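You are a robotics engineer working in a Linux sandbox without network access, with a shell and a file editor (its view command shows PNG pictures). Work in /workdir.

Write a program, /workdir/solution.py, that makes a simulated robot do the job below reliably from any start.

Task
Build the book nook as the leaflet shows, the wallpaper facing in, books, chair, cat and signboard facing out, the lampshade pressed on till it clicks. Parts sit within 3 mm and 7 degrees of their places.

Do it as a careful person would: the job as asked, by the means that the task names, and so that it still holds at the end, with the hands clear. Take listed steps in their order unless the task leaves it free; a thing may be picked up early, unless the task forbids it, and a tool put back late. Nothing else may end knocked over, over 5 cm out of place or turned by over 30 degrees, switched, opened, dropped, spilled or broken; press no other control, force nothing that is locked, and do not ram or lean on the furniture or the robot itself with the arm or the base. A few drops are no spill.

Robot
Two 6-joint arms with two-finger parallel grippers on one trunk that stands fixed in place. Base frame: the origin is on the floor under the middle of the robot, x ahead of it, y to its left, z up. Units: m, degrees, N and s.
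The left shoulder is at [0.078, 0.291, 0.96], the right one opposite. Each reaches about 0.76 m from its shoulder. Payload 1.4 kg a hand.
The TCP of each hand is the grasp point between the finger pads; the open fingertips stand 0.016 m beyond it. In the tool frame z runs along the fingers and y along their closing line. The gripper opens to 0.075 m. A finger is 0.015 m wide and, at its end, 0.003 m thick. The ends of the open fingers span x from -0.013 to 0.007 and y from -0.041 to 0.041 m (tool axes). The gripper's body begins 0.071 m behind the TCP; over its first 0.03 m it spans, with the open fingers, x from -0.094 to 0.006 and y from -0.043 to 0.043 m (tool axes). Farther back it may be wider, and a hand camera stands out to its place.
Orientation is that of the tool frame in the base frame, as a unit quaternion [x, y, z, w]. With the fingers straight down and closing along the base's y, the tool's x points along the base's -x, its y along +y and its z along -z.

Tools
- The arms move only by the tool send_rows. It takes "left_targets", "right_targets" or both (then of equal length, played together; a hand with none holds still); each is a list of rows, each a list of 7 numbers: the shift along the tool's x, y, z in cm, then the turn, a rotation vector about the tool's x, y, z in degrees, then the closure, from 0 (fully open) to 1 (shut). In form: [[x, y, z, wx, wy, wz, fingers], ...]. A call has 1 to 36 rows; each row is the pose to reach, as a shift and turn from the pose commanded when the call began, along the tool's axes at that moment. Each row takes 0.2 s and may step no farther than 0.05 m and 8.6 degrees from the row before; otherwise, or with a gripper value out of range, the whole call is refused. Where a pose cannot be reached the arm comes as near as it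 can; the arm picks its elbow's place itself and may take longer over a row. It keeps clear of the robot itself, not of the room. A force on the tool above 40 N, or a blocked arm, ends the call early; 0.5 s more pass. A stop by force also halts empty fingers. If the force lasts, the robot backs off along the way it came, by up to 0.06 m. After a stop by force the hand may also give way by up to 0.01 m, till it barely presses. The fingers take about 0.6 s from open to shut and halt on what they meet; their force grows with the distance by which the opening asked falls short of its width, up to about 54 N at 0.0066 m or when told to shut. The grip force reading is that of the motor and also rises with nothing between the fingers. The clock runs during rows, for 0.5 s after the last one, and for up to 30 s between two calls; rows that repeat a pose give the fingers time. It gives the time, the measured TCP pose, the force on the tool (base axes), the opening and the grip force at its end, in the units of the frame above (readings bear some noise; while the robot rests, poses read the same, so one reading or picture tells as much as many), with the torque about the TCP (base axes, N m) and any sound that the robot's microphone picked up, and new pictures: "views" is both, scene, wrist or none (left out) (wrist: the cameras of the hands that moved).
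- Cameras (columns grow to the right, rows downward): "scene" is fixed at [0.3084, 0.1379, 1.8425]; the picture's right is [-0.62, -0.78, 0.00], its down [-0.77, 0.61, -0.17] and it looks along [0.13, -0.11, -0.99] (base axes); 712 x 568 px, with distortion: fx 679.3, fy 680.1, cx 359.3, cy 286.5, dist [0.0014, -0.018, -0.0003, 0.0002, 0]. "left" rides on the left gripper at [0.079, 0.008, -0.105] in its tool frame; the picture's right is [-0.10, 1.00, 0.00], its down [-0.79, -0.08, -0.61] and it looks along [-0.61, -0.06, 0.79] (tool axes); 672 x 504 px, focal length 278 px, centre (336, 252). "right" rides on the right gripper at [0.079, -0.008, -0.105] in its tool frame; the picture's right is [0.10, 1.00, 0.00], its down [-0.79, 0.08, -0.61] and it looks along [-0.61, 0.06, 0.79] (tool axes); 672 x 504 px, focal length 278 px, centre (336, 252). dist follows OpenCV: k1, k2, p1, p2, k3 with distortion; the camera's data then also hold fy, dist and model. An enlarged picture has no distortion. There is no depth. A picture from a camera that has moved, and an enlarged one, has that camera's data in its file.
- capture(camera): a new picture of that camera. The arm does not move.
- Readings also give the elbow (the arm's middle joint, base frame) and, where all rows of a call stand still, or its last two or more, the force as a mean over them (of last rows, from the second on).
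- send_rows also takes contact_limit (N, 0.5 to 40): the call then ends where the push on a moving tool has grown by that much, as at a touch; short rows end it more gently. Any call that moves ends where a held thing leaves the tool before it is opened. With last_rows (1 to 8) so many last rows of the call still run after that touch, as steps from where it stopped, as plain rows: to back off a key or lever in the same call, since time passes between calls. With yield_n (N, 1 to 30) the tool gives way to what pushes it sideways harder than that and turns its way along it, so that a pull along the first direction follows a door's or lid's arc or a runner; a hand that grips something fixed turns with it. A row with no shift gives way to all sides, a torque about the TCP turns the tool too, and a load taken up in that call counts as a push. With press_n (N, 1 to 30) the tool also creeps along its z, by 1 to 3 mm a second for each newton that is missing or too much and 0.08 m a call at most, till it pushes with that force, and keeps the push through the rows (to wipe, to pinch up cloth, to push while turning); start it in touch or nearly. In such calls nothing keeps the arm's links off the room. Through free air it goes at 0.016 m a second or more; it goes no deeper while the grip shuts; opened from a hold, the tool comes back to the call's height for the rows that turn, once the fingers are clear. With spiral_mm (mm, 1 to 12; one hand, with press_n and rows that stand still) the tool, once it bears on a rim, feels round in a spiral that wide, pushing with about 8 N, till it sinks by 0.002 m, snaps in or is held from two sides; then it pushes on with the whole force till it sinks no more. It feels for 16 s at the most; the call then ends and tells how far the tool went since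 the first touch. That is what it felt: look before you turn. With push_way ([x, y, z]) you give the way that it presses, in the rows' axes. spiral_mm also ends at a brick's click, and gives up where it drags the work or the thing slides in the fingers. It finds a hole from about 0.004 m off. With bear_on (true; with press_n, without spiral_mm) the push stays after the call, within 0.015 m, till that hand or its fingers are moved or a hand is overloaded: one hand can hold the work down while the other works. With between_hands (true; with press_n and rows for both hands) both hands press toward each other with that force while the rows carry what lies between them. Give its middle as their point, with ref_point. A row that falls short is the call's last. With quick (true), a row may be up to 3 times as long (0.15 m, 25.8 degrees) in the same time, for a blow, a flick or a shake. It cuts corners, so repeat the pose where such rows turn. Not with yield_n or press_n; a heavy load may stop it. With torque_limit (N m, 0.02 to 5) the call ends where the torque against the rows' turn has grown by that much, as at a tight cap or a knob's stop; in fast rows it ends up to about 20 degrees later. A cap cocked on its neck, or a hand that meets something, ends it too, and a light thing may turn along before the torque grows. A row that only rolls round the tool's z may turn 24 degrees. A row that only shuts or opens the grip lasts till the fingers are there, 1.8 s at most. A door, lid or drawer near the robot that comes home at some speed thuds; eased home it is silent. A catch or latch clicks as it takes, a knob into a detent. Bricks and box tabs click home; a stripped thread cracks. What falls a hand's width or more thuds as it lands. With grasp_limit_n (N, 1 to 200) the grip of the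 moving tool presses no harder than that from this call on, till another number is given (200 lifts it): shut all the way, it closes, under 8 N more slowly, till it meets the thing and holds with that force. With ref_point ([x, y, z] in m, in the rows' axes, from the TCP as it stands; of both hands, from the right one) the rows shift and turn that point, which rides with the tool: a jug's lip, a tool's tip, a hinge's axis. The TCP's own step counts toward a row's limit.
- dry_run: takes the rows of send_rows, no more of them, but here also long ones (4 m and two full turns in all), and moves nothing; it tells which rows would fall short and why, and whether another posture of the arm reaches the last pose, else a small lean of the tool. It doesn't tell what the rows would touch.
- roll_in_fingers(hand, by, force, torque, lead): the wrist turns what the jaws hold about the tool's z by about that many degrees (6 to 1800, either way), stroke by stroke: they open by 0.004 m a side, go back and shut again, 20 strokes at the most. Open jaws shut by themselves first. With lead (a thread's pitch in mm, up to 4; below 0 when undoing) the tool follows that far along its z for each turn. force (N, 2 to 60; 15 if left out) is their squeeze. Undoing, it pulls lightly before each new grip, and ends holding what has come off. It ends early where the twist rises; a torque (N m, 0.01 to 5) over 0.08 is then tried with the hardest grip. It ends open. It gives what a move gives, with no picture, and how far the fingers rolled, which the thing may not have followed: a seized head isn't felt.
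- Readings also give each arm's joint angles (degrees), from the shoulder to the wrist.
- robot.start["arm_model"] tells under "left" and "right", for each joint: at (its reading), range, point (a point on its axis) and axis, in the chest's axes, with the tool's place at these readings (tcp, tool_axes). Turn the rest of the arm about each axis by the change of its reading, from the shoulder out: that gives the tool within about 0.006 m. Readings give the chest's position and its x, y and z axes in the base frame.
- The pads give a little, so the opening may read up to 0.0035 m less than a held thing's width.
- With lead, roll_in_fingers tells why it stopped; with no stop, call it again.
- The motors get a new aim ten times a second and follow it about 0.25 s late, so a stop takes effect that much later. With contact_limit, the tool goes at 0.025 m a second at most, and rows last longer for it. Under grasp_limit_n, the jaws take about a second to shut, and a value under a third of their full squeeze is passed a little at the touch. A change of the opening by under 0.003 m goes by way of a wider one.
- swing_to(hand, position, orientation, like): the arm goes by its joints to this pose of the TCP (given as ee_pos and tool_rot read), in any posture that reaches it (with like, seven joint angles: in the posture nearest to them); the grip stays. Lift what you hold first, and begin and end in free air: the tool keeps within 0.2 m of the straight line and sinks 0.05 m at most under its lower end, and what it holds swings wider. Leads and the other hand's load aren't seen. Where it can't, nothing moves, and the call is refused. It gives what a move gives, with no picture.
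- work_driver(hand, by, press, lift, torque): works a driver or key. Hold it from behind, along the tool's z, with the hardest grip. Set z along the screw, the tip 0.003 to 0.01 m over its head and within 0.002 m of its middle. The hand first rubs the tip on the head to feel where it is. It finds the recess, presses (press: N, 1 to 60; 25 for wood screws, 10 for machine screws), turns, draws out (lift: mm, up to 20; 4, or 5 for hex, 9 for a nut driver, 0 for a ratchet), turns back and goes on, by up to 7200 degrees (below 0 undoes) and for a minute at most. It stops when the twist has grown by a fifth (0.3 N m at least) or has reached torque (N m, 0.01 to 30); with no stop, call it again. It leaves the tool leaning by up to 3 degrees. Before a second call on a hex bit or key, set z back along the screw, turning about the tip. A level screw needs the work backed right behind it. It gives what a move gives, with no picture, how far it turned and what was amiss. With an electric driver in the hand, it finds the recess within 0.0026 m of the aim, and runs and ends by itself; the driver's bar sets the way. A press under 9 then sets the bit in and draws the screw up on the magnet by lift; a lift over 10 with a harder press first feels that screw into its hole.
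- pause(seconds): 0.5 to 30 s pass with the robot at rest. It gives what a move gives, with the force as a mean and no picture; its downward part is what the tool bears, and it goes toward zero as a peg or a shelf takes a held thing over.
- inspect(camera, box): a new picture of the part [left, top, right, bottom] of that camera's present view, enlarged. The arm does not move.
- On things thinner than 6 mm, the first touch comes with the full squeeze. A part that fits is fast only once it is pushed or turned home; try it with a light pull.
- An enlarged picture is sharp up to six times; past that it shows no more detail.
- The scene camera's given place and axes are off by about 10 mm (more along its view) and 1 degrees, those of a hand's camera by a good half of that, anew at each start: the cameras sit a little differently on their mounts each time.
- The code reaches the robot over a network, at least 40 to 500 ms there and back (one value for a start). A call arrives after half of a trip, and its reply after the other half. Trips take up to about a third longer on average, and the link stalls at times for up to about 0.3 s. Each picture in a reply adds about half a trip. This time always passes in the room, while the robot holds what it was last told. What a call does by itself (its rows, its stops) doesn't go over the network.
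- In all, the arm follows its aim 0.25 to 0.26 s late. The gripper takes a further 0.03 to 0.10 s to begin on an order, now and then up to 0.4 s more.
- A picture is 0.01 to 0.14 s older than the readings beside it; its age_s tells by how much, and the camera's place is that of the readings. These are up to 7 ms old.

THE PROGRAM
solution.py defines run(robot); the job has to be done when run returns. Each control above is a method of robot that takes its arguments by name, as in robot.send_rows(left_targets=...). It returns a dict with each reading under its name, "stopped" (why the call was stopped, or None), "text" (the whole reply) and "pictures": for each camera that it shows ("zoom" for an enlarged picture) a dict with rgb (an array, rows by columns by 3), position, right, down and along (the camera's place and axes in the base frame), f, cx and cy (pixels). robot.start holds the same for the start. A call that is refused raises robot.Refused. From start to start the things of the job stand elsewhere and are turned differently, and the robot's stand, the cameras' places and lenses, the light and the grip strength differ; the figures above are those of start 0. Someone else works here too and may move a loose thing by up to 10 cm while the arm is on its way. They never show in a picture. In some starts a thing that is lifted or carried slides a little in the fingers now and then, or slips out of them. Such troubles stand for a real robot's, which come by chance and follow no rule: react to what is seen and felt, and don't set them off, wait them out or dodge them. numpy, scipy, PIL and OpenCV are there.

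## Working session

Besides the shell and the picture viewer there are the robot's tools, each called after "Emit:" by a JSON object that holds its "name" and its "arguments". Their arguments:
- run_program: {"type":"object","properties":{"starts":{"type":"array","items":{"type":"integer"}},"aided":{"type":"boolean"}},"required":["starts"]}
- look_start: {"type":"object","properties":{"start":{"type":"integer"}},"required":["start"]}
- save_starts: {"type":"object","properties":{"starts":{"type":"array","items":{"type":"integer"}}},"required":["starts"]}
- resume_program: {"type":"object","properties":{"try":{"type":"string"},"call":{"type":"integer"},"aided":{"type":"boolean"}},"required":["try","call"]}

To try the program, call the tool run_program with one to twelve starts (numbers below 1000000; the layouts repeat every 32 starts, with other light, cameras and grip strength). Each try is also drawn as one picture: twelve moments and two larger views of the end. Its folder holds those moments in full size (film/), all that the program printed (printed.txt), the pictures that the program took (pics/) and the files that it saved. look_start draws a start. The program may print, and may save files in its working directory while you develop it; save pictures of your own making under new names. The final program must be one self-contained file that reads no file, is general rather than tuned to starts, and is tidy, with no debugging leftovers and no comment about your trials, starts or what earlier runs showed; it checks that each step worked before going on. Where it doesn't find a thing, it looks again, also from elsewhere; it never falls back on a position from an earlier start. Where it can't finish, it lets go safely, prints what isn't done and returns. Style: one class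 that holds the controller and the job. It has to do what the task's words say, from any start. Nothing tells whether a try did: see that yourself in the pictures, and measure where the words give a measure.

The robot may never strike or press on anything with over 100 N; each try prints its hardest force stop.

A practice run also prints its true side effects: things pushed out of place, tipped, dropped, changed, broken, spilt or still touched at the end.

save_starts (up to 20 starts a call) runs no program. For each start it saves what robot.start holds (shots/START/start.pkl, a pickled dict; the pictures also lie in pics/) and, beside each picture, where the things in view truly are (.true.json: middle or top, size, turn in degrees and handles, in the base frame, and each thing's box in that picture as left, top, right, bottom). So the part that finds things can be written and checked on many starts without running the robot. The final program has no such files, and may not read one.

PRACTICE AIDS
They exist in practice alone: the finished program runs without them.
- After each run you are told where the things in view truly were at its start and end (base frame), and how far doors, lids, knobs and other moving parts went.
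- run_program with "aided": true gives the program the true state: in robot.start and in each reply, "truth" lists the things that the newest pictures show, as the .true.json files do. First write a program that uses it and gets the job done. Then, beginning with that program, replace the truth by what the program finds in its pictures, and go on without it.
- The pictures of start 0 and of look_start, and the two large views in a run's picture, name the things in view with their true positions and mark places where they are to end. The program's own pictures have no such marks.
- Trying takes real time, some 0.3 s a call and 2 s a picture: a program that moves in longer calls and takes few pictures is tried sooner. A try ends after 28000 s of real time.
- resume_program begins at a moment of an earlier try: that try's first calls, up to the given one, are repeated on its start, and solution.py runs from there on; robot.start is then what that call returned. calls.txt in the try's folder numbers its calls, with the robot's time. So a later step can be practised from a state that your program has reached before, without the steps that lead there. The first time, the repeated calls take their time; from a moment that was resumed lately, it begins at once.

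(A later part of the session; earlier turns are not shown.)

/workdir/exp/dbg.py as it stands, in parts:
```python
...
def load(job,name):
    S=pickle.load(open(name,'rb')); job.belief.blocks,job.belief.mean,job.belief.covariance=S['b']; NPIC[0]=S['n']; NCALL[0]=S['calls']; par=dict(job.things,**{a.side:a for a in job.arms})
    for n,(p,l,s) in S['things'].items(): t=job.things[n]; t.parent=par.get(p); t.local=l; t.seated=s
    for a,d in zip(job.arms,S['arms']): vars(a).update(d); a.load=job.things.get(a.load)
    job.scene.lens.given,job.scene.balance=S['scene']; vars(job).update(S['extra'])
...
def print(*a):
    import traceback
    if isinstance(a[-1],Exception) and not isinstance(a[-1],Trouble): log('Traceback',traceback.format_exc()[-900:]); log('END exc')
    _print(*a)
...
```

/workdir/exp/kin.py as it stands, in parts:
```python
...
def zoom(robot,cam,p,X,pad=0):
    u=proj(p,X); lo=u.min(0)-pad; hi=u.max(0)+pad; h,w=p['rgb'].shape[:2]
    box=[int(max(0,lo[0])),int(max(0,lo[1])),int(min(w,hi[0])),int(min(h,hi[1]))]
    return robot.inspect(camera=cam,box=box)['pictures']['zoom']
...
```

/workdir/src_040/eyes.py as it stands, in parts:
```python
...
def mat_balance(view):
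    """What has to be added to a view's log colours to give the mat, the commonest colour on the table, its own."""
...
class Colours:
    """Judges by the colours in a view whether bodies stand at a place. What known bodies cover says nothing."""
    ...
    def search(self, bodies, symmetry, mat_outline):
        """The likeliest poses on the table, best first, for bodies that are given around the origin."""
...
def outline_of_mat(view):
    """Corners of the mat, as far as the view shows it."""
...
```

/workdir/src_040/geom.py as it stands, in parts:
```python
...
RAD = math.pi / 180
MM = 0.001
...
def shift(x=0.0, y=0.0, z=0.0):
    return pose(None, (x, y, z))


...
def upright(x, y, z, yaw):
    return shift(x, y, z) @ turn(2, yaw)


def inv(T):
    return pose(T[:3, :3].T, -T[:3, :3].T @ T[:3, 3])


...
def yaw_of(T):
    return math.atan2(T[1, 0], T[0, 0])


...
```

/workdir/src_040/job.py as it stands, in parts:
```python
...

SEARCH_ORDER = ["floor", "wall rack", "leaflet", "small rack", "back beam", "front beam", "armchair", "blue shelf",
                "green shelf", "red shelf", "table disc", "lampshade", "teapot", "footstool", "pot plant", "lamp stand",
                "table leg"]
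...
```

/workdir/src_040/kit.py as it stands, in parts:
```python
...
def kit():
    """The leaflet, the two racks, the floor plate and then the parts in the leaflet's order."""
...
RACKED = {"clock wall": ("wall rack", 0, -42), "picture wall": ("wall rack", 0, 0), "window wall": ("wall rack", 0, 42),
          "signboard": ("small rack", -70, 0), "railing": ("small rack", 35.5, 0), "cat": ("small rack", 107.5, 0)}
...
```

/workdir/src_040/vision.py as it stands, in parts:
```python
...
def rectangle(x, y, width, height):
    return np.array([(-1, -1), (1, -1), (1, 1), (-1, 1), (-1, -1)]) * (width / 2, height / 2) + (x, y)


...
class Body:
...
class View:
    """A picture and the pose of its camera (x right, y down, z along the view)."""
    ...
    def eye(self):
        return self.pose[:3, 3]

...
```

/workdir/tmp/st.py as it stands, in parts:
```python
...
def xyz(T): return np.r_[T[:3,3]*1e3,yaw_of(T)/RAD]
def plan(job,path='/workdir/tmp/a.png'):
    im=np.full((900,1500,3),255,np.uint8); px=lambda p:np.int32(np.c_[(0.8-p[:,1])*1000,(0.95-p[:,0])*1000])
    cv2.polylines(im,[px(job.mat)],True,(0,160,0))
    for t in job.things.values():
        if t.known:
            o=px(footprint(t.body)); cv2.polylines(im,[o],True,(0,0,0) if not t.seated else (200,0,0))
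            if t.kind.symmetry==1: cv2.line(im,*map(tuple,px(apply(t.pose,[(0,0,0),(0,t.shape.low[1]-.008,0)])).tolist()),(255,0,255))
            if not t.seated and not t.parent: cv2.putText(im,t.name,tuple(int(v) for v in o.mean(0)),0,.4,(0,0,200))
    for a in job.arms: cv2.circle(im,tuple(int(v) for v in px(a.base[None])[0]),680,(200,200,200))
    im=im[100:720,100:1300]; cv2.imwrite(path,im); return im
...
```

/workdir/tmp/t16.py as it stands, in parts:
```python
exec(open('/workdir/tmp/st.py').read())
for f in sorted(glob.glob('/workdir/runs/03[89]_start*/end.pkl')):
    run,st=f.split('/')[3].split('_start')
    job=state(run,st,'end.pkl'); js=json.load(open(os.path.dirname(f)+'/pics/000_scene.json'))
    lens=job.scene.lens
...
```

Emit:
{"name": "run_program", "arguments": {"starts": [129,131,133,136,138,139,143,144,146,147]}}

```text
start 129: the program ran to its end; ended at 1199 s after 672 calls; force stops 0; side effects: none; picture: runs/040_start129/film.png
truly, at the start (base frame, m): model floor middle [0.587, -0.024, 0.75], turned -175.0 degrees; model bookshelf middle [0.547, -0.266, 0.757], turned 98.0 degrees; model bookshelf middle [0.644, -0.391, 0.757], turned -79.0 degrees; model bookshelf middle [0.425, -0.265, 0.757], turned 107.0 degrees; model armchair middle [0.542, -0.163, 0.761], turned 114.0 degrees; model lamp stand middle [0.443, -0.183, 0.773], turned -131.0 degrees; model footstool middle [0.391, -0.207, 0.747], turned -74.0 degrees; model table leg middle [0.427, -0.412, 0.754], turned -176.0 degrees; model table disc middle [0.42, -0.359, 0.747], turned -32.0 degrees; model teapot middle [0.49, -0.347, 0.748], turned -160.0 degrees; model window wall middle [0.659, 0.217, 0.809], turned -92.0 degrees; model picture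 wall middle [0.617, 0.218, 0.813], turned -92.0 degrees; model clock wall middle [0.575, 0.22, 0.813], turned -92.0 degrees; model signboard middle [0.452, 0.286, 0.762], turned -80.0 degrees; model railing middle [0.471, 0.182, 0.762], turned -80.0 degrees; model cat middle [0.484, 0.112, 0.77], turned -80.0 degrees
truly, at the end (base frame, m): model floor middle [0.441, -0.033, 0.75], turned -87.0 degrees; model bookshelf middle [0.481, 0.007, 0.772], turned -87.0 degrees; model bookshelf middle [0.481, 0.006, 0.802], turned -86.0 degrees; model bookshelf middle [0.482, 0.006, 0.832], turned -85.0 degrees; model armchair middle [0.456, -0.053, 0.776], turned -87.0 degrees; model pot plant middle [0.481, 0.006, 0.857], turned 46.0 degrees; model lamp stand middle [0.486, -0.087, 0.788], turned -127.0 degrees; model footstool middle [0.414, -0.055, 0.762], turned -116.0 degrees; model table disc middle [0.431, -0.005, 0.786], turned 136.0 degrees; model teapot middle [0.43, -0.005, 0.796], turned -87.0 degrees; model window wall middle [0.501, -0.03, 0.81], turned -87.0 degrees; model picture wall middle [0.437, 0.042, 0.814], turned 3.0 degrees; model clock wall middle [0.445, -0.108, 0.815], turned -177.0 degrees; model signboard middle [0.395, -0.035, 0.892], turned -86.0 degrees; model railing middle [0.383, -0.074, 0.763], turned -87.0 degrees; model cat middle [0.392, 0.015, 0.771], turned -86.0 degrees
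Trouble: the teapot is not in its seat
Trouble: the window wall is not where it was
Trouble: the window wall is not where it was
Trouble: the window wall is not where it was
Trouble: the picture wall is not where it was
Trouble: the clock wall has moved
Trouble: the wall rack is not where it was
The book nook is built.

start 131: the program ran to its end; ended at 1206 s after 569 calls; force stops 0; side effects: none; picture: runs/040_start131/film.png
truly, at the start (base frame, m): model floor middle [0.477, 0.1, 0.75], turned -179.0 degrees; model bookshelf middle [0.474, -0.067, 0.757], turned -17.0 degrees; model bookshelf middle [0.416, -0.155, 0.757], turned -95.0 degrees; model bookshelf middle [0.308, -0.284, 0.757], turned 78.0 degrees; model armchair middle [0.341, -0.161, 0.761], turned -56.0 degrees; model pot plant middle [0.566, -0.046, 0.752], turned -138.0 degrees; model lamp stand middle [0.27, -0.102, 0.773], turned 2.0 degrees; model footstool middle [0.389, -0.094, 0.747], turned -132.0 degrees; model table leg middle [0.542, -0.11, 0.754], turned -16.0 degrees; model table disc middle [0.505, -0.304, 0.747], turned -46.0 degrees; model teapot middle [0.608, 0.017, 0.748], turned 125.0 degrees; model window wall middle [0.518, 0.323, 0.809], turned -78.0 degrees; model picture wall middle [0.477, 0.314, 0.813], turned -78.0 degrees; model clock wall middle [0.436, 0.306, 0.813], turned -78.0 degrees; model signboard middle [0.332, 0.373, 0.762], turned -91.0 degrees; model railing middle [0.33, 0.267, 0.762], turned -91.0 degrees
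truly, at the end (base frame, m): model floor middle [0.382, 0.069, 0.75], turned 92.0 degrees; model bookshelf middle [0.341, 0.029, 0.772], turned 93.0 degrees; model bookshelf middle [0.341, 0.028, 0.802], turned 93.0 degrees; model bookshelf middle [0.34, 0.029, 0.832], turned 93.0 degrees; model armchair middle [0.368, 0.088, 0.776], turned 92.0 degrees; model pot plant middle [0.341, 0.029, 0.857], turned -121.0 degrees; model lamp stand middle [0.338, 0.123, 0.788], turned 48.0 degrees; model footstool middle [0.409, 0.09, 0.762], turned 7.0 degrees; model table leg middle [0.392, 0.041, 0.769], turned 47.0 degrees; model table disc middle [0.392, 0.041, 0.786], turned -102.0 degrees; model teapot middle [0.392, 0.041, 0.796], turned 93.0 degrees; model window wall middle [0.322, 0.066, 0.81], turned 92.0 degrees; model picture wall middle [0.385, -0.006, 0.814], turned -177.0 degrees; model clock wall middle [0.379, 0.144, 0.814], turned 2.0 degrees; model signboard middle [0.427, 0.072, 0.892], turned 93.0 degrees; model railing middle [0.441, 0.11, 0.763], turned 93.0 degrees
Trouble: the front beam is not where it was
The book nook is built.

start 133: the program ran to its end; ended at 990 s after 538 calls; force stops 0; side effects: none; picture: runs/040_start133/film.png
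truly, at the start (base frame, m): model floor middle [0.51, 0.029, 0.75], turned -89.0 degrees; model bookshelf middle [0.355, -0.194, 0.757], turned 151.0 degrees; model bookshelf middle [0.534, -0.112, 0.757], turned -142.0 degrees; model bookshelf middle [0.58, -0.225, 0.757], turned -11.0 degrees; model armchair middle [0.553, -0.338, 0.761], turned 113.0 degrees; model pot plant middle [0.691, -0.386, 0.752], turned -141.0 degrees; model lamp stand middle [0.654, -0.274, 0.773], turned -98.0 degrees; model footstool middle [0.387, -0.329, 0.747], turned -47.0 degrees; model table leg middle [0.441, -0.179, 0.754], turned -138.0 degrees; model table disc middle [0.438, -0.25, 0.747], turned -177.0 degrees; model teapot middle [0.578, -0.271, 0.748], turned -162.0 degrees; model window wall middle [0.561, 0.259, 0.809], turned -73.0 degrees; model picture wall middle [0.521, 0.247, 0.813], turned -73.0 degrees; model clock wall middle [0.48, 0.235, 0.813], turned -73.0 degrees; model signboard middle [0.393, 0.363, 0.762], turned -97.0 degrees; model railing middle [0.38, 0.258, 0.762], turned -97.0 degrees
truly, at the end (base frame, m): model floor middle [0.384, 0.046, 0.75], turned -90.0 degrees; model bookshelf middle [0.427, 0.083, 0.772], turned -90.0 degrees; model bookshelf middle [0.426, 0.083, 0.802], turned -90.0 degrees; model bookshelf middle [0.426, 0.083, 0.832], turned -90.0 degrees; model armchair middle [0.398, 0.025, 0.776], turned -89.0 degrees; model pot plant middle [0.427, 0.083, 0.857], turned -111.0 degrees; model lamp stand middle [0.427, -0.01, 0.788], turned -68.0 degrees; model footstool middle [0.356, 0.025, 0.762], turned 59.0 degrees; model table leg middle [0.376, 0.073, 0.769], turned -2.0 degrees; model table disc middle [0.376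, 0.074, 0.786], turned -27.0 degrees; model teapot middle [0.377, 0.074, 0.796], turned -91.0 degrees; model window wall middle [0.444, 0.046, 0.81], turned -90.0 degrees; model picture wall middle [0.383, 0.121, 0.814], turned 1.0 degrees; model clock wall middle [0.384, -0.029, 0.814], turned -180.0 degrees; model signboard middle [0.338, 0.046, 0.892], turned -90.0 degrees; model railing middle [0.325, 0.007, 0.763], turned -89.0 degrees
The book nook is built.

start 136: the program ran to its end; ended at 1347 s after 724 calls; force stops 0; side effects: none; picture: runs/040_start136/film.png
truly, at the start (base frame, m): model floor middle [0.555, 0.121, 0.75], turned -93.0 degrees; model bookshelf middle [0.64, 0.28, 0.757], turned 77.0 degrees; model bookshelf middle [0.567, -0.052, 0.757], turned -31.0 degrees; model bookshelf middle [0.365, 0.157, 0.757], turned 96.0 degrees; model armchair middle [0.496, -0.055, 0.761], turned 61.0 degrees; model pot plant middle [0.414, -0.085, 0.752], turned 156.0 degrees; model lamp stand middle [0.581, -0.171, 0.773], turned -15.0 degrees; model footstool middle [0.442, -0.175, 0.747], turned 154.0 degrees; model table leg middle [0.744, -0.261, 0.754], turned 85.0 degrees; model table disc middle [0.393, 0.006, 0.747], turned -66.0 degrees; model teapot middle [0.648, -0.032, 0.748], turned 69.0 degrees; model window wall middle [0.579, 0.371, 0.809], turned -88.0 degrees; model picture wall middle [0.537, 0.37, 0.813], turned -88.0 degrees; model clock wall middle [0.496, 0.368, 0.813], turned -88.0 degrees; model signboard middle [0.412, 0.449, 0.762], turned -92.0 degrees; model railing middle [0.408, 0.343, 0.762], turned -92.0 degrees
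truly, at the end (base frame, m): model floor middle [0.456, 0.129, 0.75], turned -67.0 degrees; model bookshelf middle [0.48, 0.181, 0.772], turned -67.0 degrees; model bookshelf middle [0.479, 0.181, 0.802], turned -67.0 degrees; model bookshelf middle [0.479, 0.18, 0.832], turned -67.0 degrees; model armchair middle [0.476, 0.117, 0.776], turned -66.0 degrees; model pot plant middle [0.479, 0.18, 0.857], turned 176.0 degrees; model lamp stand middle [0.516, 0.094, 0.788], turned 8.0 degrees; model footstool middle [0.437, 0.1, 0.762], turned 131.0 degrees; model table leg middle [0.437, 0.152, 0.769], turned 135.0 degrees; model table disc middle [0.437, 0.152, 0.786], turned -41.0 degrees; model teapot middle [0.437, 0.152, 0.796], turned -67.0 degrees; model window wall middle [0.511, 0.153, 0.81], turned -67.0 degrees; model picture wall middle [0.425, 0.198, 0.814], turned 23.0 degrees; model clock wall middle [0.485, 0.06, 0.814], turned -157.0 degrees; model signboard middle [0.413, 0.111, 0.892], turned -66.0 degrees; model railing middle [0.416, 0.071, 0.763], turned -67.0 degrees
Trouble: the floor is not where it was
The book nook is built.

start 138: the program ran to its end; ended at 1048 s after 579 calls; force stops 0; side effects: none; picture: runs/040_start138/film.png
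truly, at the start (base frame, m): model floor middle [0.51, 0.015, 0.75], turned -90.0 degrees; model bookshelf middle [0.549, -0.331, 0.757], turned 90.0 degrees; model bookshelf middle [0.493, -0.169, 0.757], turned 78.0 degrees; model bookshelf middle [0.381, -0.227, 0.757], turned -120.0 degrees; model armchair middle [0.555, -0.194, 0.761], turned 67.0 degrees; model pot plant middle [0.631, 0.076, 0.752], turned 73.0 degrees; model lamp stand middle [0.485, -0.238, 0.773], turned -55.0 degrees; model footstool middle [0.356, -0.338, 0.747], turned 73.0 degrees; model table leg middle [0.349, -0.143, 0.754], turned -92.0 degrees; model table disc middle [0.493, -0.326, 0.747], turned -77.0 degrees; model teapot middle [0.44, -0.186, 0.748], turned -178.0 degrees; model window wall middle [0.605, 0.235, 0.809], turned -94.0 degrees; model picture wall middle [0.563, 0.238, 0.813], turned -94.0 degrees; model clock wall middle [0.521, 0.241, 0.813], turned -94.0 degrees; model signboard middle [0.418, 0.32, 0.762], turned -80.0 degrees; model railing middle [0.437, 0.216, 0.762], turned -80.0 degrees
truly, at the end (base frame, m): model floor middle [0.382, -0.03, 0.75], turned -102.0 degrees; model bookshelf middle [0.431, -0.002, 0.772], turned -102.0 degrees; model bookshelf middle [0.431, -0.002, 0.802], turned -102.0 degrees; model bookshelf middle [0.431, -0.002, 0.832], turned -102.0 degrees; model armchair middle [0.391, -0.052, 0.776], turned -102.0 degrees; model pot plant middle [0.431, -0.002, 0.857], turned 46.0 degrees; model lamp stand middle [0.411, -0.094, 0.788], turned -53.0 degrees; model footstool middle [0.35, -0.044, 0.762], turned -119.0 degrees; model table leg middle [0.38, -0.001, 0.769], turned 136.0 degrees; model table disc middle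 [0.38, -0.001, 0.786], turned 59.0 degrees; model teapot middle [0.38, -0.001, 0.796], turned -103.0 degrees; model window wall middle [0.44, -0.042, 0.81], turned -102.0 degrees; model picture wall middle [0.397, 0.044, 0.814], turned -12.0 degrees; model clock wall middle [0.365, -0.103, 0.814], turned 168.0 degrees; model signboard middle [0.337, -0.019, 0.892], turned -103.0 degrees; model railing middle [0.315, -0.054, 0.763], turned -102.0 degrees
Trouble: the lampshade is not where it was
The book nook is built.

start 139: the program ran to its end; ended at 1305 s after 620 calls; force stops 0; side effects: none; picture: runs/040_start139/film.png
truly, at the start (base frame, m): model floor middle [0.553, 0.11, 0.75], turned -91.0 degrees; model bookshelf middle [0.672, 0.285, 0.757], turned 95.0 degrees; model bookshelf middle [0.683, 0.176, 0.757], turned -116.0 degrees; model bookshelf middle [0.519, -0.17, 0.757], turned 102.0 degrees; model armchair middle [0.682, 0.065, 0.761], turned -6.0 degrees; model pot plant middle [0.455, 0.004, 0.752], turned -7.0 degrees; model lamp stand middle [0.592, -0.198, 0.773], turned 28.0 degrees; model footstool middle [0.499, -0.256, 0.747], turned -55.0 degrees; model table leg middle [0.456, -0.096, 0.754], turned -116.0 degrees; model table disc middle [0.431, -0.044, 0.747], turned 89.0 degrees; model teapot middle [0.464, -0.192, 0.748], turned -57.0 degrees; model window wall middle [0.582, 0.301, 0.809], turned -95.0 degrees; model picture wall middle [0.54, 0.305, 0.813], turned -95.0 degrees; model clock wall middle [0.498, 0.309, 0.813], turned -95.0 degrees; model signboard middle [0.393, 0.448, 0.762], turned -89.0 degrees; model railing middle [0.394, 0.342, 0.762], turned -89.0 degrees
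truly, at the end (base frame, m): model floor middle [0.43, 0.122, 0.75], turned -92.0 degrees; model bookshelf middle [0.473, 0.158, 0.772], turned -92.0 degrees; model bookshelf middle [0.473, 0.157, 0.802], turned -92.0 degrees; model bookshelf middle [0.473, 0.157, 0.832], turned -92.0 degrees; model armchair middle [0.443, 0.101, 0.776], turned -92.0 degrees; model pot plant middle [0.473, 0.156, 0.857], turned 5.0 degrees; model lamp stand middle [0.47, 0.064, 0.788], turned 41.0 degrees; model footstool middle [0.401, 0.102, 0.762], turned 63.0 degrees; model table leg middle [0.423, 0.149, 0.769], turned -104.0 degrees; model table disc middle [0.423, 0.149, 0.786], turned 118.0 degrees; model teapot middle [0.423, 0.149, 0.796], turned -91.0 degrees; model window wall middle [0.49, 0.12, 0.81], turned -92.0 degrees; model picture wall middle [0.432, 0.197, 0.814], turned -2.0 degrees; model clock wall middle [0.427, 0.047, 0.814], turned 178.0 degrees; model signboard middle [0.384, 0.123, 0.892], turned -91.0 degrees; model railing middle [0.369, 0.085, 0.763], turned -91.0 degrees
Trouble: the fingers missed the green shelf
Trouble: the clock wall is not where it was
The book nook is built.

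start 143: the program ran to its end; ended at 1135 s after 557 calls; force stops 0; side effects: none; picture: runs/040_start143/film.png
truly, at the start (base frame, m): model floor middle [0.518, 0.078, 0.75], turned 101.0 degrees; model bookshelf middle [0.604, -0.229, 0.757], turned -112.0 degrees; model bookshelf middle [0.546, -0.09, 0.757], turned 67.0 degrees; model bookshelf middle [0.557, -0.355, 0.757], turned 161.0 degrees; model armchair middle [0.618, -0.071, 0.761], turned 82.0 degrees; model pot plant middle [0.412, -0.253, 0.752], turned -4.0 degrees; model lamp stand middle [0.44, -0.3, 0.773], turned -16.0 degrees; model footstool middle [0.36, -0.28, 0.747], turned -31.0 degrees; model table leg middle [0.541, -0.235, 0.754], turned 64.0 degrees; model table disc middle [0.475, -0.238, 0.747], turned -18.0 degrees; model teapot middle [0.488, -0.114, 0.748], turned -6.0 degrees; model window wall middle [0.591, 0.283, 0.809], turned -96.0 degrees; model picture wall middle [0.549, 0.288, 0.813], turned -96.0 degrees; model clock wall middle [0.507, 0.292, 0.813], turned -96.0 degrees; model signboard middle [0.42, 0.424, 0.762], turned -104.0 degrees; model railing middle [0.394, 0.321, 0.762], turned -104.0 degrees
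truly, at the end (base frame, m): model floor middle [0.385, 0.021, 0.75], turned 101.0 degrees; model bookshelf middle [0.349, -0.024, 0.772], turned 101.0 degrees; model bookshelf middle [0.349, -0.025, 0.802], turned 101.0 degrees; model bookshelf middle [0.349, -0.025, 0.832], turned 101.0 degrees; model armchair middle [0.367, 0.037, 0.776], turned 101.0 degrees; model pot plant middle [0.349, -0.025, 0.857], turned 21.0 degrees; model footstool middle [0.408, 0.046, 0.762], turned -36.0 degrees; model table leg middle [0.397, -0.005, 0.769], turned -31.0 degrees; model table disc middle [0.397, -0.005, 0.786], turned -53.0 degrees; model teapot middle [0.397, -0.005, 0.796], turned 101.0 degrees; model window wall middle [0.326, 0.009, 0.81], turned 101.0 degrees; model picture wall middle [0.399, -0.053, 0.814], turned -169.0 degrees; model clock wall middle [0.371, 0.095, 0.815], turned 11.0 degrees; model signboard middle [0.43, 0.03, 0.892], turned 101.0 degrees; model railing middle [0.436, 0.07, 0.763], turned 101.0 degrees; model cat middle [0.44, -0.019, 0.771], turned 101.0 degrees
The book nook is built.

start 144: the program ran to its end; ended at 851 s after 503 calls; force stops 0; side effects: none; picture: runs/040_start144/film.png
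truly, at the start (base frame, m): model floor middle [0.537, 0.036, 0.75], turned -94.0 degrees; model bookshelf middle [0.352, -0.24, 0.757], turned 9.0 degrees; model bookshelf middle [0.527, -0.215, 0.757], turned -83.0 degrees; model bookshelf middle [0.584, -0.288, 0.757], turned 175.0 degrees; model armchair middle [0.389, -0.332, 0.761], turned 119.0 degrees; model pot plant middle [0.622, -0.116, 0.752], turned 147.0 degrees; model lamp stand middle [0.428, -0.152, 0.773], turned 72.0 degrees; model footstool middle [0.578, -0.183, 0.747], turned 63.0 degrees; model table leg middle [0.489, -0.12, 0.754], turned 157.0 degrees; model table disc middle [0.465, -0.313, 0.747], turned 129.0 degrees; model teapot middle [0.585, -0.237, 0.748], turned -14.0 degrees; model window wall middle [0.551, 0.273, 0.809], turned -89.0 degrees; model picture wall middle [0.509, 0.272, 0.813], turned -89.0 degrees; model clock wall middle [0.467, 0.271, 0.813], turned -89.0 degrees; model signboard middle [0.391, 0.372, 0.762], turned -100.0 degrees; model railing middle [0.372, 0.268, 0.762], turned -100.0 degrees
truly, at the end (base frame, m): model floor middle [0.416, 0.046, 0.75], turned 25.0 degrees; model bookshelf middle [0.363, 0.069, 0.772], turned 26.0 degrees; model bookshelf middle [0.363, 0.069, 0.802], turned 26.0 degrees; model bookshelf middle [0.363, 0.069, 0.832], turned 25.0 degrees; model armchair middle [0.428, 0.067, 0.776], turned 25.0 degrees; model pot plant middle [0.363, 0.07, 0.857], turned -174.0 degrees; model lamp stand middle [0.449, 0.108, 0.788], turned 111.0 degrees; model footstool middle [0.446, 0.029, 0.762], turned -121.0 degrees; model table leg middle [0.395, 0.027, 0.769], turned 32.0 degrees; model table disc middle [0.395, 0.026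, 0.786], turned -146.0 degrees; model teapot middle [0.395, 0.026, 0.796], turned 25.0 degrees; model window wall middle [0.391, 0.1, 0.81], turned 25.0 degrees; model picture wall middle [0.349, 0.013, 0.814], turned 115.0 degrees; model clock wall middle [0.484, 0.078, 0.814], turned -65.0 degrees; model signboard middle [0.435, 0.005, 0.892], turned 25.0 degrees; model railing middle [0.476, 0.008, 0.763], turned 25.0 degrees
The book nook is built.

start 146: the program ran to its end; ended at 987 s after 564 calls; force stops 0; side effects: none; picture: runs/040_start146/film.png
truly, at the start (base frame, m): model floor middle [0.559, 0.099, 0.75], turned -95.0 degrees; model bookshelf middle [0.498, -0.259, 0.757], turned -89.0 degrees; model bookshelf middle [0.393, -0.177, 0.757], turned -85.0 degrees; model bookshelf middle [0.539, -0.043, 0.757], turned 148.0 degrees; model armchair middle [0.493, -0.134, 0.761], turned -157.0 degrees; model pot plant middle [0.595, -0.31, 0.752], turned -56.0 degrees; model lamp stand middle [0.439, -0.117, 0.773], turned -135.0 degrees; model footstool middle [0.624, -0.164, 0.747], turned 67.0 degrees; model table leg middle [0.511, -0.199, 0.754], turned 71.0 degrees; model table disc middle [0.727, -0.242, 0.747], turned -2.0 degrees; model teapot middle [0.64, -0.232, 0.748], turned 123.0 degrees; model window wall middle [0.601, 0.294, 0.809], turned -92.0 degrees; model picture wall middle [0.559, 0.296, 0.813], turned -92.0 degrees; model clock wall middle [0.517, 0.297, 0.813], turned -92.0 degrees; model signboard middle [0.43, 0.434, 0.762], turned -87.0 degrees; model railing middle [0.436, 0.328, 0.762], turned -87.0 degrees
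truly, at the end (base frame, m): model floor middle [0.423, 0.094, 0.75], turned -95.0 degrees; model bookshelf middle [0.468, 0.128, 0.772], turned -95.0 degrees; model bookshelf middle [0.468, 0.128, 0.802], turned -95.0 degrees; model bookshelf middle [0.468, 0.128, 0.832], turned -95.0 degrees; model armchair middle [0.434, 0.073, 0.776], turned -95.0 degrees; model pot plant middle [0.468, 0.128, 0.857], turned -16.0 degrees; model lamp stand middle [0.459, 0.035, 0.788], turned -124.0 degrees; model footstool middle [0.393, 0.077, 0.762], turned 94.0 degrees; model table leg middle [0.417, 0.123, 0.769], turned 81.0 degrees; model table disc middle [0.417, 0.122, 0.786], turned -6.0 degrees; model teapot middle [0.417, 0.122, 0.796], turned -95.0 degrees; model window wall middle [0.482, 0.09, 0.81], turned -95.0 degrees; model picture wall middle [0.429, 0.169, 0.814], turned -5.0 degrees; model clock wall middle [0.416, 0.02, 0.814], turned 175.0 degrees; model signboard middle [0.377, 0.099, 0.892], turned -95.0 degrees; model railing middle [0.36, 0.062, 0.763], turned -95.0 degrees
The book nook is built.

start 147: the program ran to its end; ended at 1113 s after 624 calls; force stops 0; side effects: none; picture: runs/040_start147/film.png
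truly, at the start (base frame, m): model floor middle [0.564, 0.217, 0.75], turned -1.0 degrees; model bookshelf middle [0.624, 0.086, 0.757], turned -123.0 degrees; model bookshelf middle [0.43, 0.044, 0.757], turned -160.0 degrees; model bookshelf middle [0.523, -0.089, 0.757], turned -153.0 degrees; model armchair middle [0.545, 0.089, 0.761], turned -165.0 degrees; model pot plant middle [0.353, 0.023, 0.752], turned -139.0 degrees; model lamp stand middle [0.597, 0.021, 0.773], turned 179.0 degrees; model footstool middle [0.366, -0.169, 0.747], turned 21.0 degrees; model table leg middle [0.415, -0.138, 0.754], turned -145.0 degrees; model table disc middle [0.418, -0.022, 0.747], turned -126.0 degrees; model teapot middle [0.604, -0.12, 0.748], turned 127.0 degrees; model window wall middle [0.544, 0.39, 0.809], turned -92.0 degrees; model picture wall middle [0.502, 0.391, 0.813], turned -92.0 degrees; model clock wall middle [0.46, 0.393, 0.813], turned -92.0 degrees; model signboard middle [0.374, 0.48, 0.762], turned -93.0 degrees; model railing middle [0.368, 0.374, 0.762], turned -93.0 degrees
truly, at the end (base frame, m): model floor middle [0.421, 0.182, 0.75], turned -66.0 degrees; model bookshelf middle [0.444, 0.234, 0.772], turned -65.0 degrees; model bookshelf middle [0.444, 0.235, 0.802], turned -65.0 degrees; model bookshelf middle [0.445, 0.234, 0.832], turned -66.0 degrees; model armchair middle [0.442, 0.169, 0.776], turned -66.0 degrees; model pot plant middle [0.445, 0.234, 0.857], turned -41.0 degrees; model lamp stand middle [0.482, 0.148, 0.788], turned -173.0 degrees; model footstool middle [0.403, 0.152, 0.762], turned 44.0 degrees; model table leg middle [0.402, 0.204, 0.769], turned -122.0 degrees; model table disc middle [0.402,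 0.204, 0.786], turned -87.0 degrees; model teapot middle [0.402, 0.204, 0.796], turned -66.0 degrees; model window wall middle [0.475, 0.206, 0.81], turned -66.0 degrees; model picture wall middle [0.389, 0.25, 0.814], turned 25.0 degrees; model clock wall middle [0.451, 0.113, 0.815], turned -156.0 degrees; model signboard middle [0.379, 0.162, 0.892], turned -65.0 degrees; model railing middle [0.382, 0.123, 0.763], turned -66.0 degrees
The book nook is built.
```

```bash
cd /workdir; ls runs/040_start129; ls runs/040_start129/film; head -5 runs/040_start129/calls.txt; for d in runs/040_start*; do echo $d; cat $d/printed.txt | tr '\n' ';'; echo; grep -io "thud[a-z]*\|snap[a-z]*\|click[a-z]*\|crack[a-z]*\|left the [a-z]*" $d/calls.txt | sort | uniq -c | tr '\n' ' '; echo; done; find runs/040_start129 -name "*.true.json" | head -3; python3 -c "
from PIL import Image; print(Image.open('/workdir/runs/040_start129/film.png').size)"
```

```text
calls.txt
film
film.png
pics
printed.txt
solution.py
00_0s.png
01_38s.png
02_80s.png
03_127s.png
04_199s.png
05_284s.png
06_398s.png
07_562s.png
08_773s.png
09_913s.png
10_1081s.png
11_1199s.png
1 1.4 s swing_to
2 6.0 s send_rows
3 7.4 s swing_to
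4 12.1 s send_rows
5 12.3 s inspect
runs/040_start129
Trouble: the teapot is not in its seat;Trouble: the window wall is not where it was;Trouble: the window wall is not where it was;Trouble: the window wall is not where it was;Trouble: the picture wall is not where it was;Trouble: the clock wall has moved;Trouble: the wall rack is not where it was;The book nook is built.;

runs/040_start131
Trouble: the front beam is not where it was;The book nook is built.;

runs/040_start133
The book nook is built.;

runs/040_start136
Trouble: the floor is not where it was;The book nook is built.;

runs/040_start138
Trouble: the lampshade is not where it was;The book nook is built.;

runs/040_start139
Trouble: the fingers missed the green shelf;Trouble: the clock wall is not where it was;The book nook is built.;

runs/040_start143
The book nook is built.;

runs/040_start144
The book nook is built.;

runs/040_start146
The book nook is built.;

runs/040_start147
The book nook is built.;

(1280, 1000)
```

View /workdir/runs/040_start129/film.png

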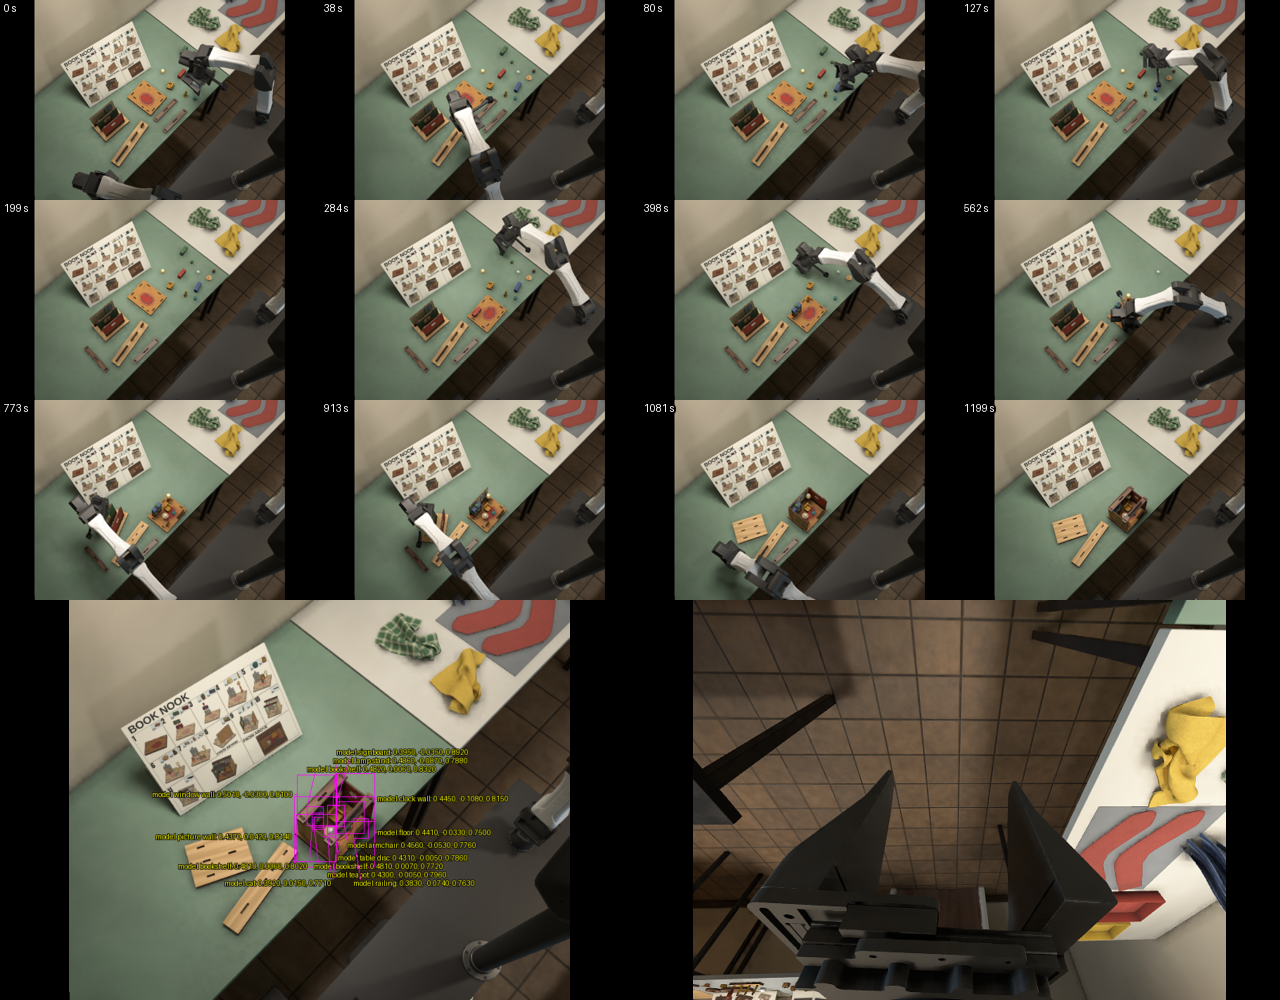

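```bash
cd /workdir; cat > tmp/v40.py <<'E'
exec(open('/workdir/tmp/st.py').read())
N=['red shelf','green shelf','blue shelf','armchair','pot plant','lamp stand','footstool','table leg','table disc','teapot','window wall','picture wall','clock wall','signboard','railing','cat']
T={129:"441 -33 -87|481 7 772 -87|481 6 802 -86|482 6 832 -85|456 -53 776 -87|481 6 857 46|486 -87 788 -127|414 -55 762 -116||431 -5 786 136|430 -5 796 -87|501 -30 810 -87|437 42 814 3|445 -108 815 -177|395 -35 892 -86|383 -74 763 -87|392 15 771 -86",
131:"382 69 92|341 29 772 93|341 28 802 93|340 29 832 93|368 88 776 92|341 29 857 -121|338 123 788 48|409 90 762 7|392 41 769 47|392 41 786 -102|392 41 796 93|322 66 810 92|385 -6 814 -177|379 144 814 2|427 72 892 93|441 110 763 93|",
133:"384 46 -90|427 83 772 -90|426 83 802 -90|426 83 832 -90|398 25 776 -89|427 83 857 -111|427 -10 788 -68|356 25 762 59|376 73 769 -2|376 74 786 -27|377 74 796 -91|444 46 810 -90|383 121 814 1|384 -29 814 -180|338 46 892 -90|325 7 763 -89|",
136:"456 129 -67|480 181 772 -67|479 181 802 -67|479 180 832 -67|476 117 776 -66|479 180 857 176|516 94 788 8|437 100 762 131|437 152 769 135|437 152 786 -41|437 152 796 -67|511 153 810 -67|425 198 814 23|485 60 814 -157|413 111 892 -66|416 71 763 -67|",
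138:"382 -30 -102|431 -2 772 -102|431 -2 802 -102|431 -2 832 -102|391 -52 776 -102|431 -2 857 46|411 -94 788 -53|350 -44 762 -119|380 -1 769 136|380 -1 786 59|380 -1 796 -103|440 -42 810 -102|397 44 814 -12|365 -103 814 168|337 -19 892 -103|315 -54 763 -102|",
139:"430 122 -92|473 158 772 -92|473 157 802 -92|473 157 832 -92|443 101 776 -92|473 156 857 5|470 64 788 41|401 102 762 63|423 149 769 -104|423 149 786 118|423 149 796 -91|490 120 810 -92|432 197 814 -2|427 47 814 178|384 123 892 -91|369 85 763 -91|",
143:"385 21 101|349 -24 772 101|349 -25 802 101|349 -25 832 101|367 37 776 101|349 -25 857 21||408 46 762 -36|397 -5 769 -31|397 -5 786 -53|397 -5 796 101|326 9 810 101|399 -53 814 -169|371 95 815 11|430 30 892 101|436 70 763 101|440 -19 771 101",
144:"416 46 25|363 69 772 26|363 69 802 26|363 69 832 25|428 67 776 25|363 70 857 -174|449 108 788 111|446 29 762 -121|395 27 769 32|395 26 786 -146|395 26 796 25|391 100 810 25|349 13 814 115|484 78 814 -65|435 5 892 25|476 8 763 25|",
146:"423 94 -95|468 128 772 -95|468 128 802 -95|468 128 832 -95|434 73 776 -95|468 128 857 -16|459 35 788 -124|393 77 762 94|417 123 769 81|417 122 786 -6|417 122 796 -95|482 90 810 -95|429 169 814 -5|416 20 814 175|377 99 892 -95|360 62 763 -95|",
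147:"421 182 -66|444 234 772 -65|444 235 802 -65|445 234 832 -66|442 169 776 -66|445 234 857 -41|482 148 788 -173|403 152 762 44|402 204 769 -122|402 204 786 -87|402 204 796 -66|475 206 810 -66|389 250 814 25|451 113 815 -156|379 162 892 -65|382 123 763 -66|"}
K={k.name:k for k in kit()}
Z=dict(zip(N,(772,802,832,776,857,788,762,769,786,796,810,814,814,892,763,771)))
for s,t in T.items():
    f,*ps=[np.array(x.split(),float) for x in t.split('|')]; F=upright(f[0]*MM,f[1]*MM,0,f[2]*RAD); out=[]
    for n,p in zip(N,ps):
        if len(p):
            S=F@K[n].seat; d=np.r_[p[:2]-S[:2,3]/MM,p[2]-Z[n]]; a=(p[3]-yaw_of(S)/RAD+180)%360-180 if K[n].symmetry==1 or 'shelf' in n else 0
            out.append((np.linalg.norm(d),abs(a),n))
    print(s,'worst mm %.1f'%max(out)[0],max(out)[2],'| worst deg %.0f'%max(o[1] for o in out),max(out,key=lambda o:o[1])[2])
for s in T:
    d=f'/workdir/runs/040_start{s}/'; js=json.load(open(d+'pics/000_scene.json')); fr=sorted(glob.glob(d+'film/*.png')); res=[]
    for k,fn in enumerate((fr[0],fr[-1])):
        v=View(dict(js,rgb=cv2.imread(fn)[:,:,::-1].copy())); v.balance=mat_balance(v); mat=outline_of_mat(v); r={}
        for rack in ('wall rack','small rack'):
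            g=[Body(K[rack].shape,np.eye(4))]+[Body(K[n].shape,shift(x*MM,y*MM)) for n,(rr,x,y) in RACKED.items() if rr==rack and not k]
            c=Colours(v,[]).search(g,1,rectangle(.5,.3,.5,.6))
            r[rack]=c[0] if not k else min(c[:3],key=lambda e:math.dist(e[1][:2,3],res[0][rack][1][:2,3])-.2*e[0])
        res.append(r)
    print(s,*[f"{n}: {1e3*math.dist(res[0][n][1][:2,3],res[1][n][1][:2,3]):.0f} mm {(yaw_of(inv(res[0][n][1])@res[1][n][1])/RAD+90)%180-90:.0f} deg (scores {res[0][n][0]:.2f} {res[1][n][0]:.2f});" for n in res[0]])
ims=[]
for s in T:
    fs=sorted(glob.glob(f'/workdir/runs/040_start{s}/pics/*zoom.png'),key=lambda f:int(os.path.basename(f).split('_')[0]))
    im=cv2.resize(cv2.imread(fs[-1]),(480,360)); im=(255*(im/255)**.7).astype(np.uint8); cv2.putText(im,str(s),(5,22),0,.7,(0,255,255),2); ims.append(im)
ims+=[np.zeros_like(im)]*2
cv2.imwrite('/workdir/tmp/a.png',np.vstack([np.hstack(ims[i:i+4]) for i in (0,4,8)]))
E
timeout 280 python3 tmp/v40.py
```

```text
129 worst mm 1.6 teapot | worst deg 2 blue shelf
131 worst mm 1.7 green shelf | worst deg 1 picture wall
133 worst mm 1.4 railing | worst deg 1 armchair
136 worst mm 1.9 pot plant | worst deg 1 armchair
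138 worst mm 1.9 signboard | worst deg 1 teapot
139 worst mm 2.8 pot plant | worst deg 1 teapot
143 worst mm 1.2 teapot | worst deg 0 picture wall
144 worst mm 1.6 picture wall | worst deg 1 red shelf
146 worst mm 1.6 signboard | worst deg 0 red shelf
147 worst mm 1.9 signboard | worst deg 1 red shelf
129 wall rack: 78 mm 78 deg (scores 0.06 0.02); small rack: 20 mm 17 deg (scores 0.04 0.04);
131 wall rack: 35 mm 88 deg (scores 0.25 0.39); small rack: 71 mm -5 deg (scores 0.32 0.48);
133 wall rack: 13 mm 5 deg (scores 0.31 0.62); small rack: 8 mm -7 deg (scores 0.44 0.52);
136 wall rack: 49 mm 82 deg (scores 0.04 0.04); small rack: 79 mm 11 deg (scores 0.05 0.05);
138 wall rack: 64 mm -44 deg (scores 0.25 0.22); small rack: 144 mm -11 deg (scores 0.31 0.27);
139 wall rack: 199 mm 7 deg (scores 0.23 0.32); small rack: 111 mm -5 deg (scores 0.29 0.31);
143 wall rack: 164 mm 30 deg (scores 0.19 0.56); small rack: 3 mm -4 deg (scores 0.24 0.46);
144 wall rack: 69 mm 14 deg (scores 0.25 0.27); small rack: 97 mm -5 deg (scores 0.28 0.39);
146 wall rack: 211 mm 43 deg (scores 0.03 0.61); small rack: 155 mm 4 deg (scores 0.06 0.49);
147 wall rack: 10 mm -30 deg (scores 0.04 0.42); small rack: 261 mm -52 deg (scores 0.05 0.48);
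```

View /workdir/tmp/a.png

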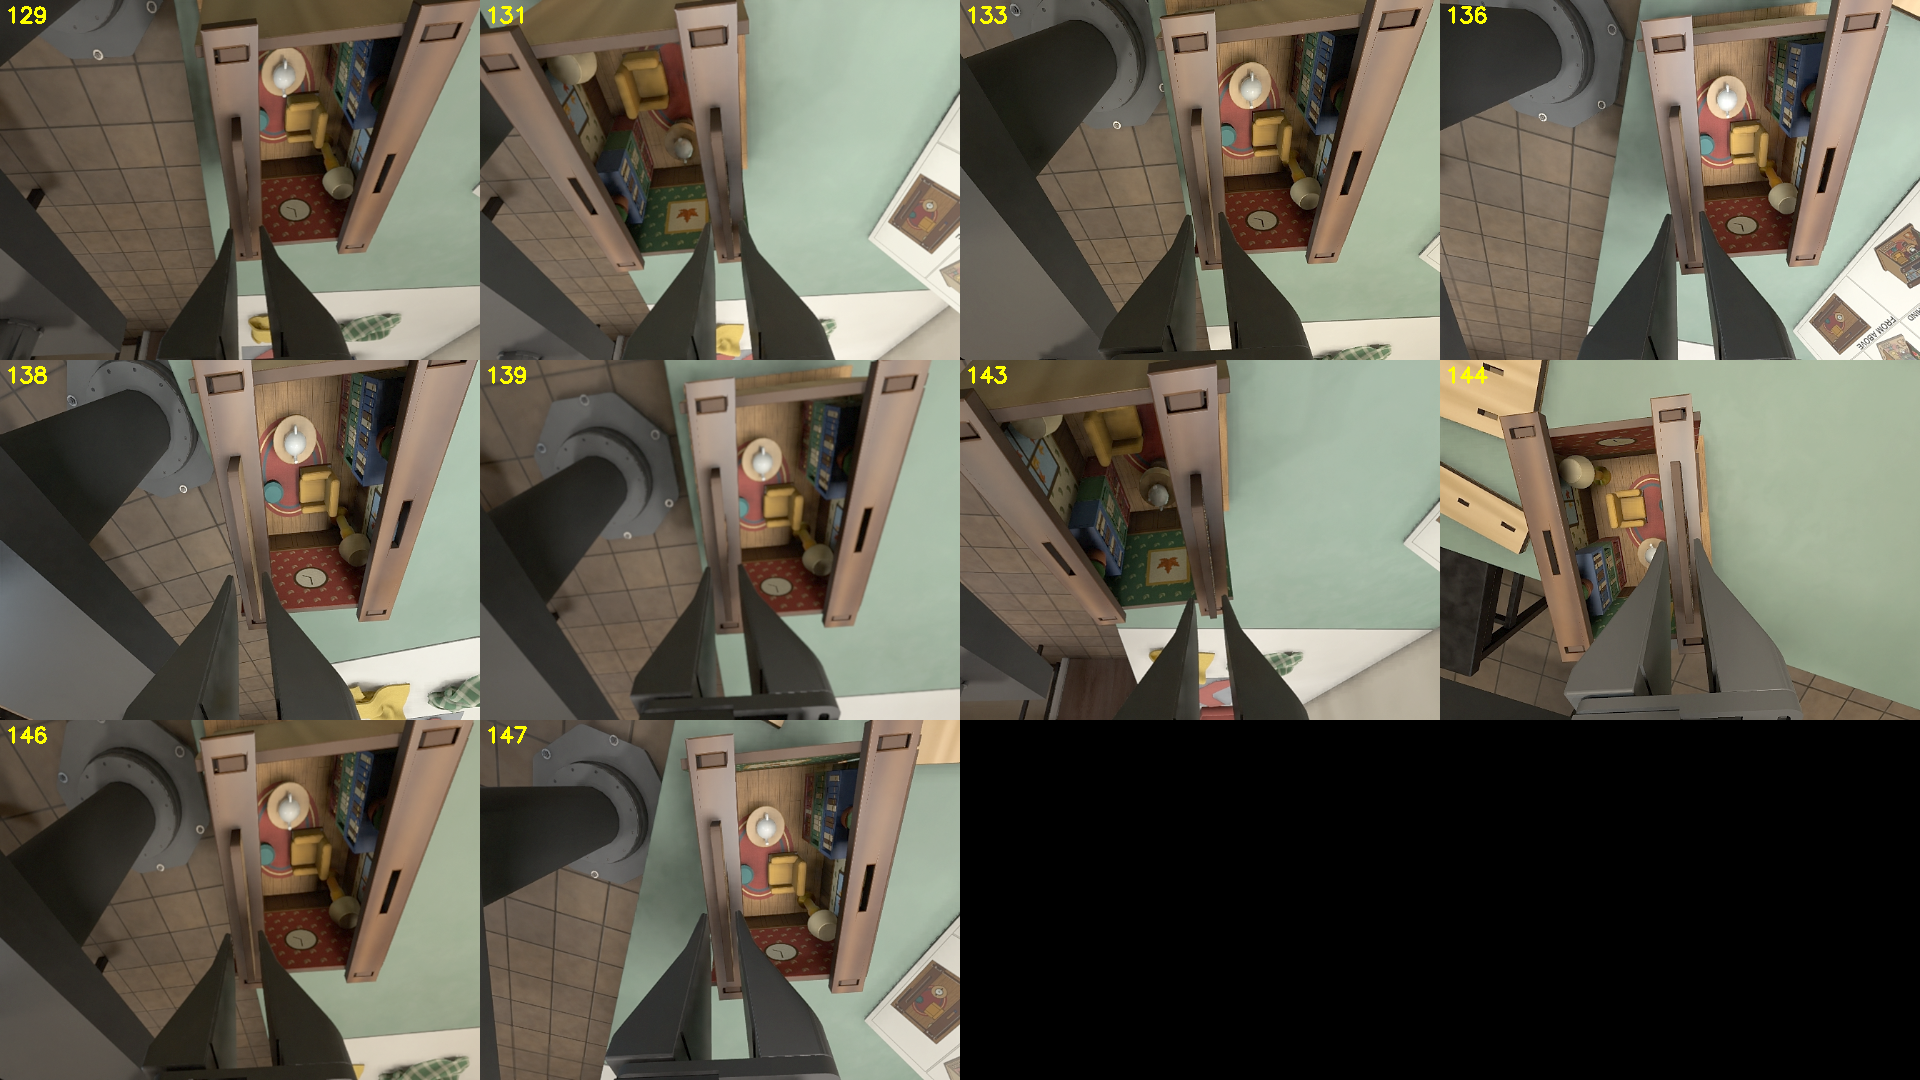

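```bash
cd /workdir; cat > tmp/v41.py <<'E'
import cv2,glob,numpy as np
ims=[]
for s in (129,131,133,136,138,139,143,144,146,147):
    fr=sorted(glob.glob(f'/workdir/runs/040_start{s}/film/*.png')); a,b=cv2.imread(fr[0]),cv2.imread(fr[-1]); print(s,a.shape,cv2.imread(f'/workdir/runs/040_start{s}/pics/000_scene.png').shape)
    im=cv2.resize(cv2.addWeighted(a,.5,b,.5,0),(500,400)); im=(255*(im/255)**.7).astype(np.uint8); cv2.putText(im,str(s),(5,22),0,.7,(0,255,255),2); ims.append(im)
ims+=[np.zeros_like(im)]*2
cv2.imwrite('/workdir/tmp/a.png',np.vstack([np.hstack(ims[i:i+4]) for i in (0,4,8)]))
E
python3 tmp/v41.py; cat runs/040_start129/pics/000_scene.json; ls runs/040_start129/pics | wc -l; ls runs/040_start129/pics | tail -4
```

```text
129 (400, 640, 3) (568, 712, 3)
131 (400, 640, 3) (568, 712, 3)
133 (400, 640, 3) (568, 712, 3)
136 (400, 640, 3) (568, 712, 3)
138 (400, 640, 3) (568, 712, 3)
139 (400, 640, 3) (568, 712, 3)
143 (400, 640, 3) (568, 712, 3)
144 (400, 640, 3) (568, 712, 3)
146 (400, 640, 3) (568, 712, 3)
147 (400, 640, 3) (568, 712, 3)
{"position": [0.1086, 0.3614, 2.091], "right": [-0.7017, -0.7124, 0.0], "down": [-0.6494, 0.6396, -0.4114], "along": [0.2931, -0.2887, -0.9115], "f": 762.8, "cx": 359.3, "cy": 286.5, "fy": 763.8, "dist": [0.0014, -0.018, -0.0003, 0.0002, 0], "model": "radial", "age_s": 0.054}528
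722_zoom.json
722_zoom.png
725_zoom.json
725_zoom.png
```

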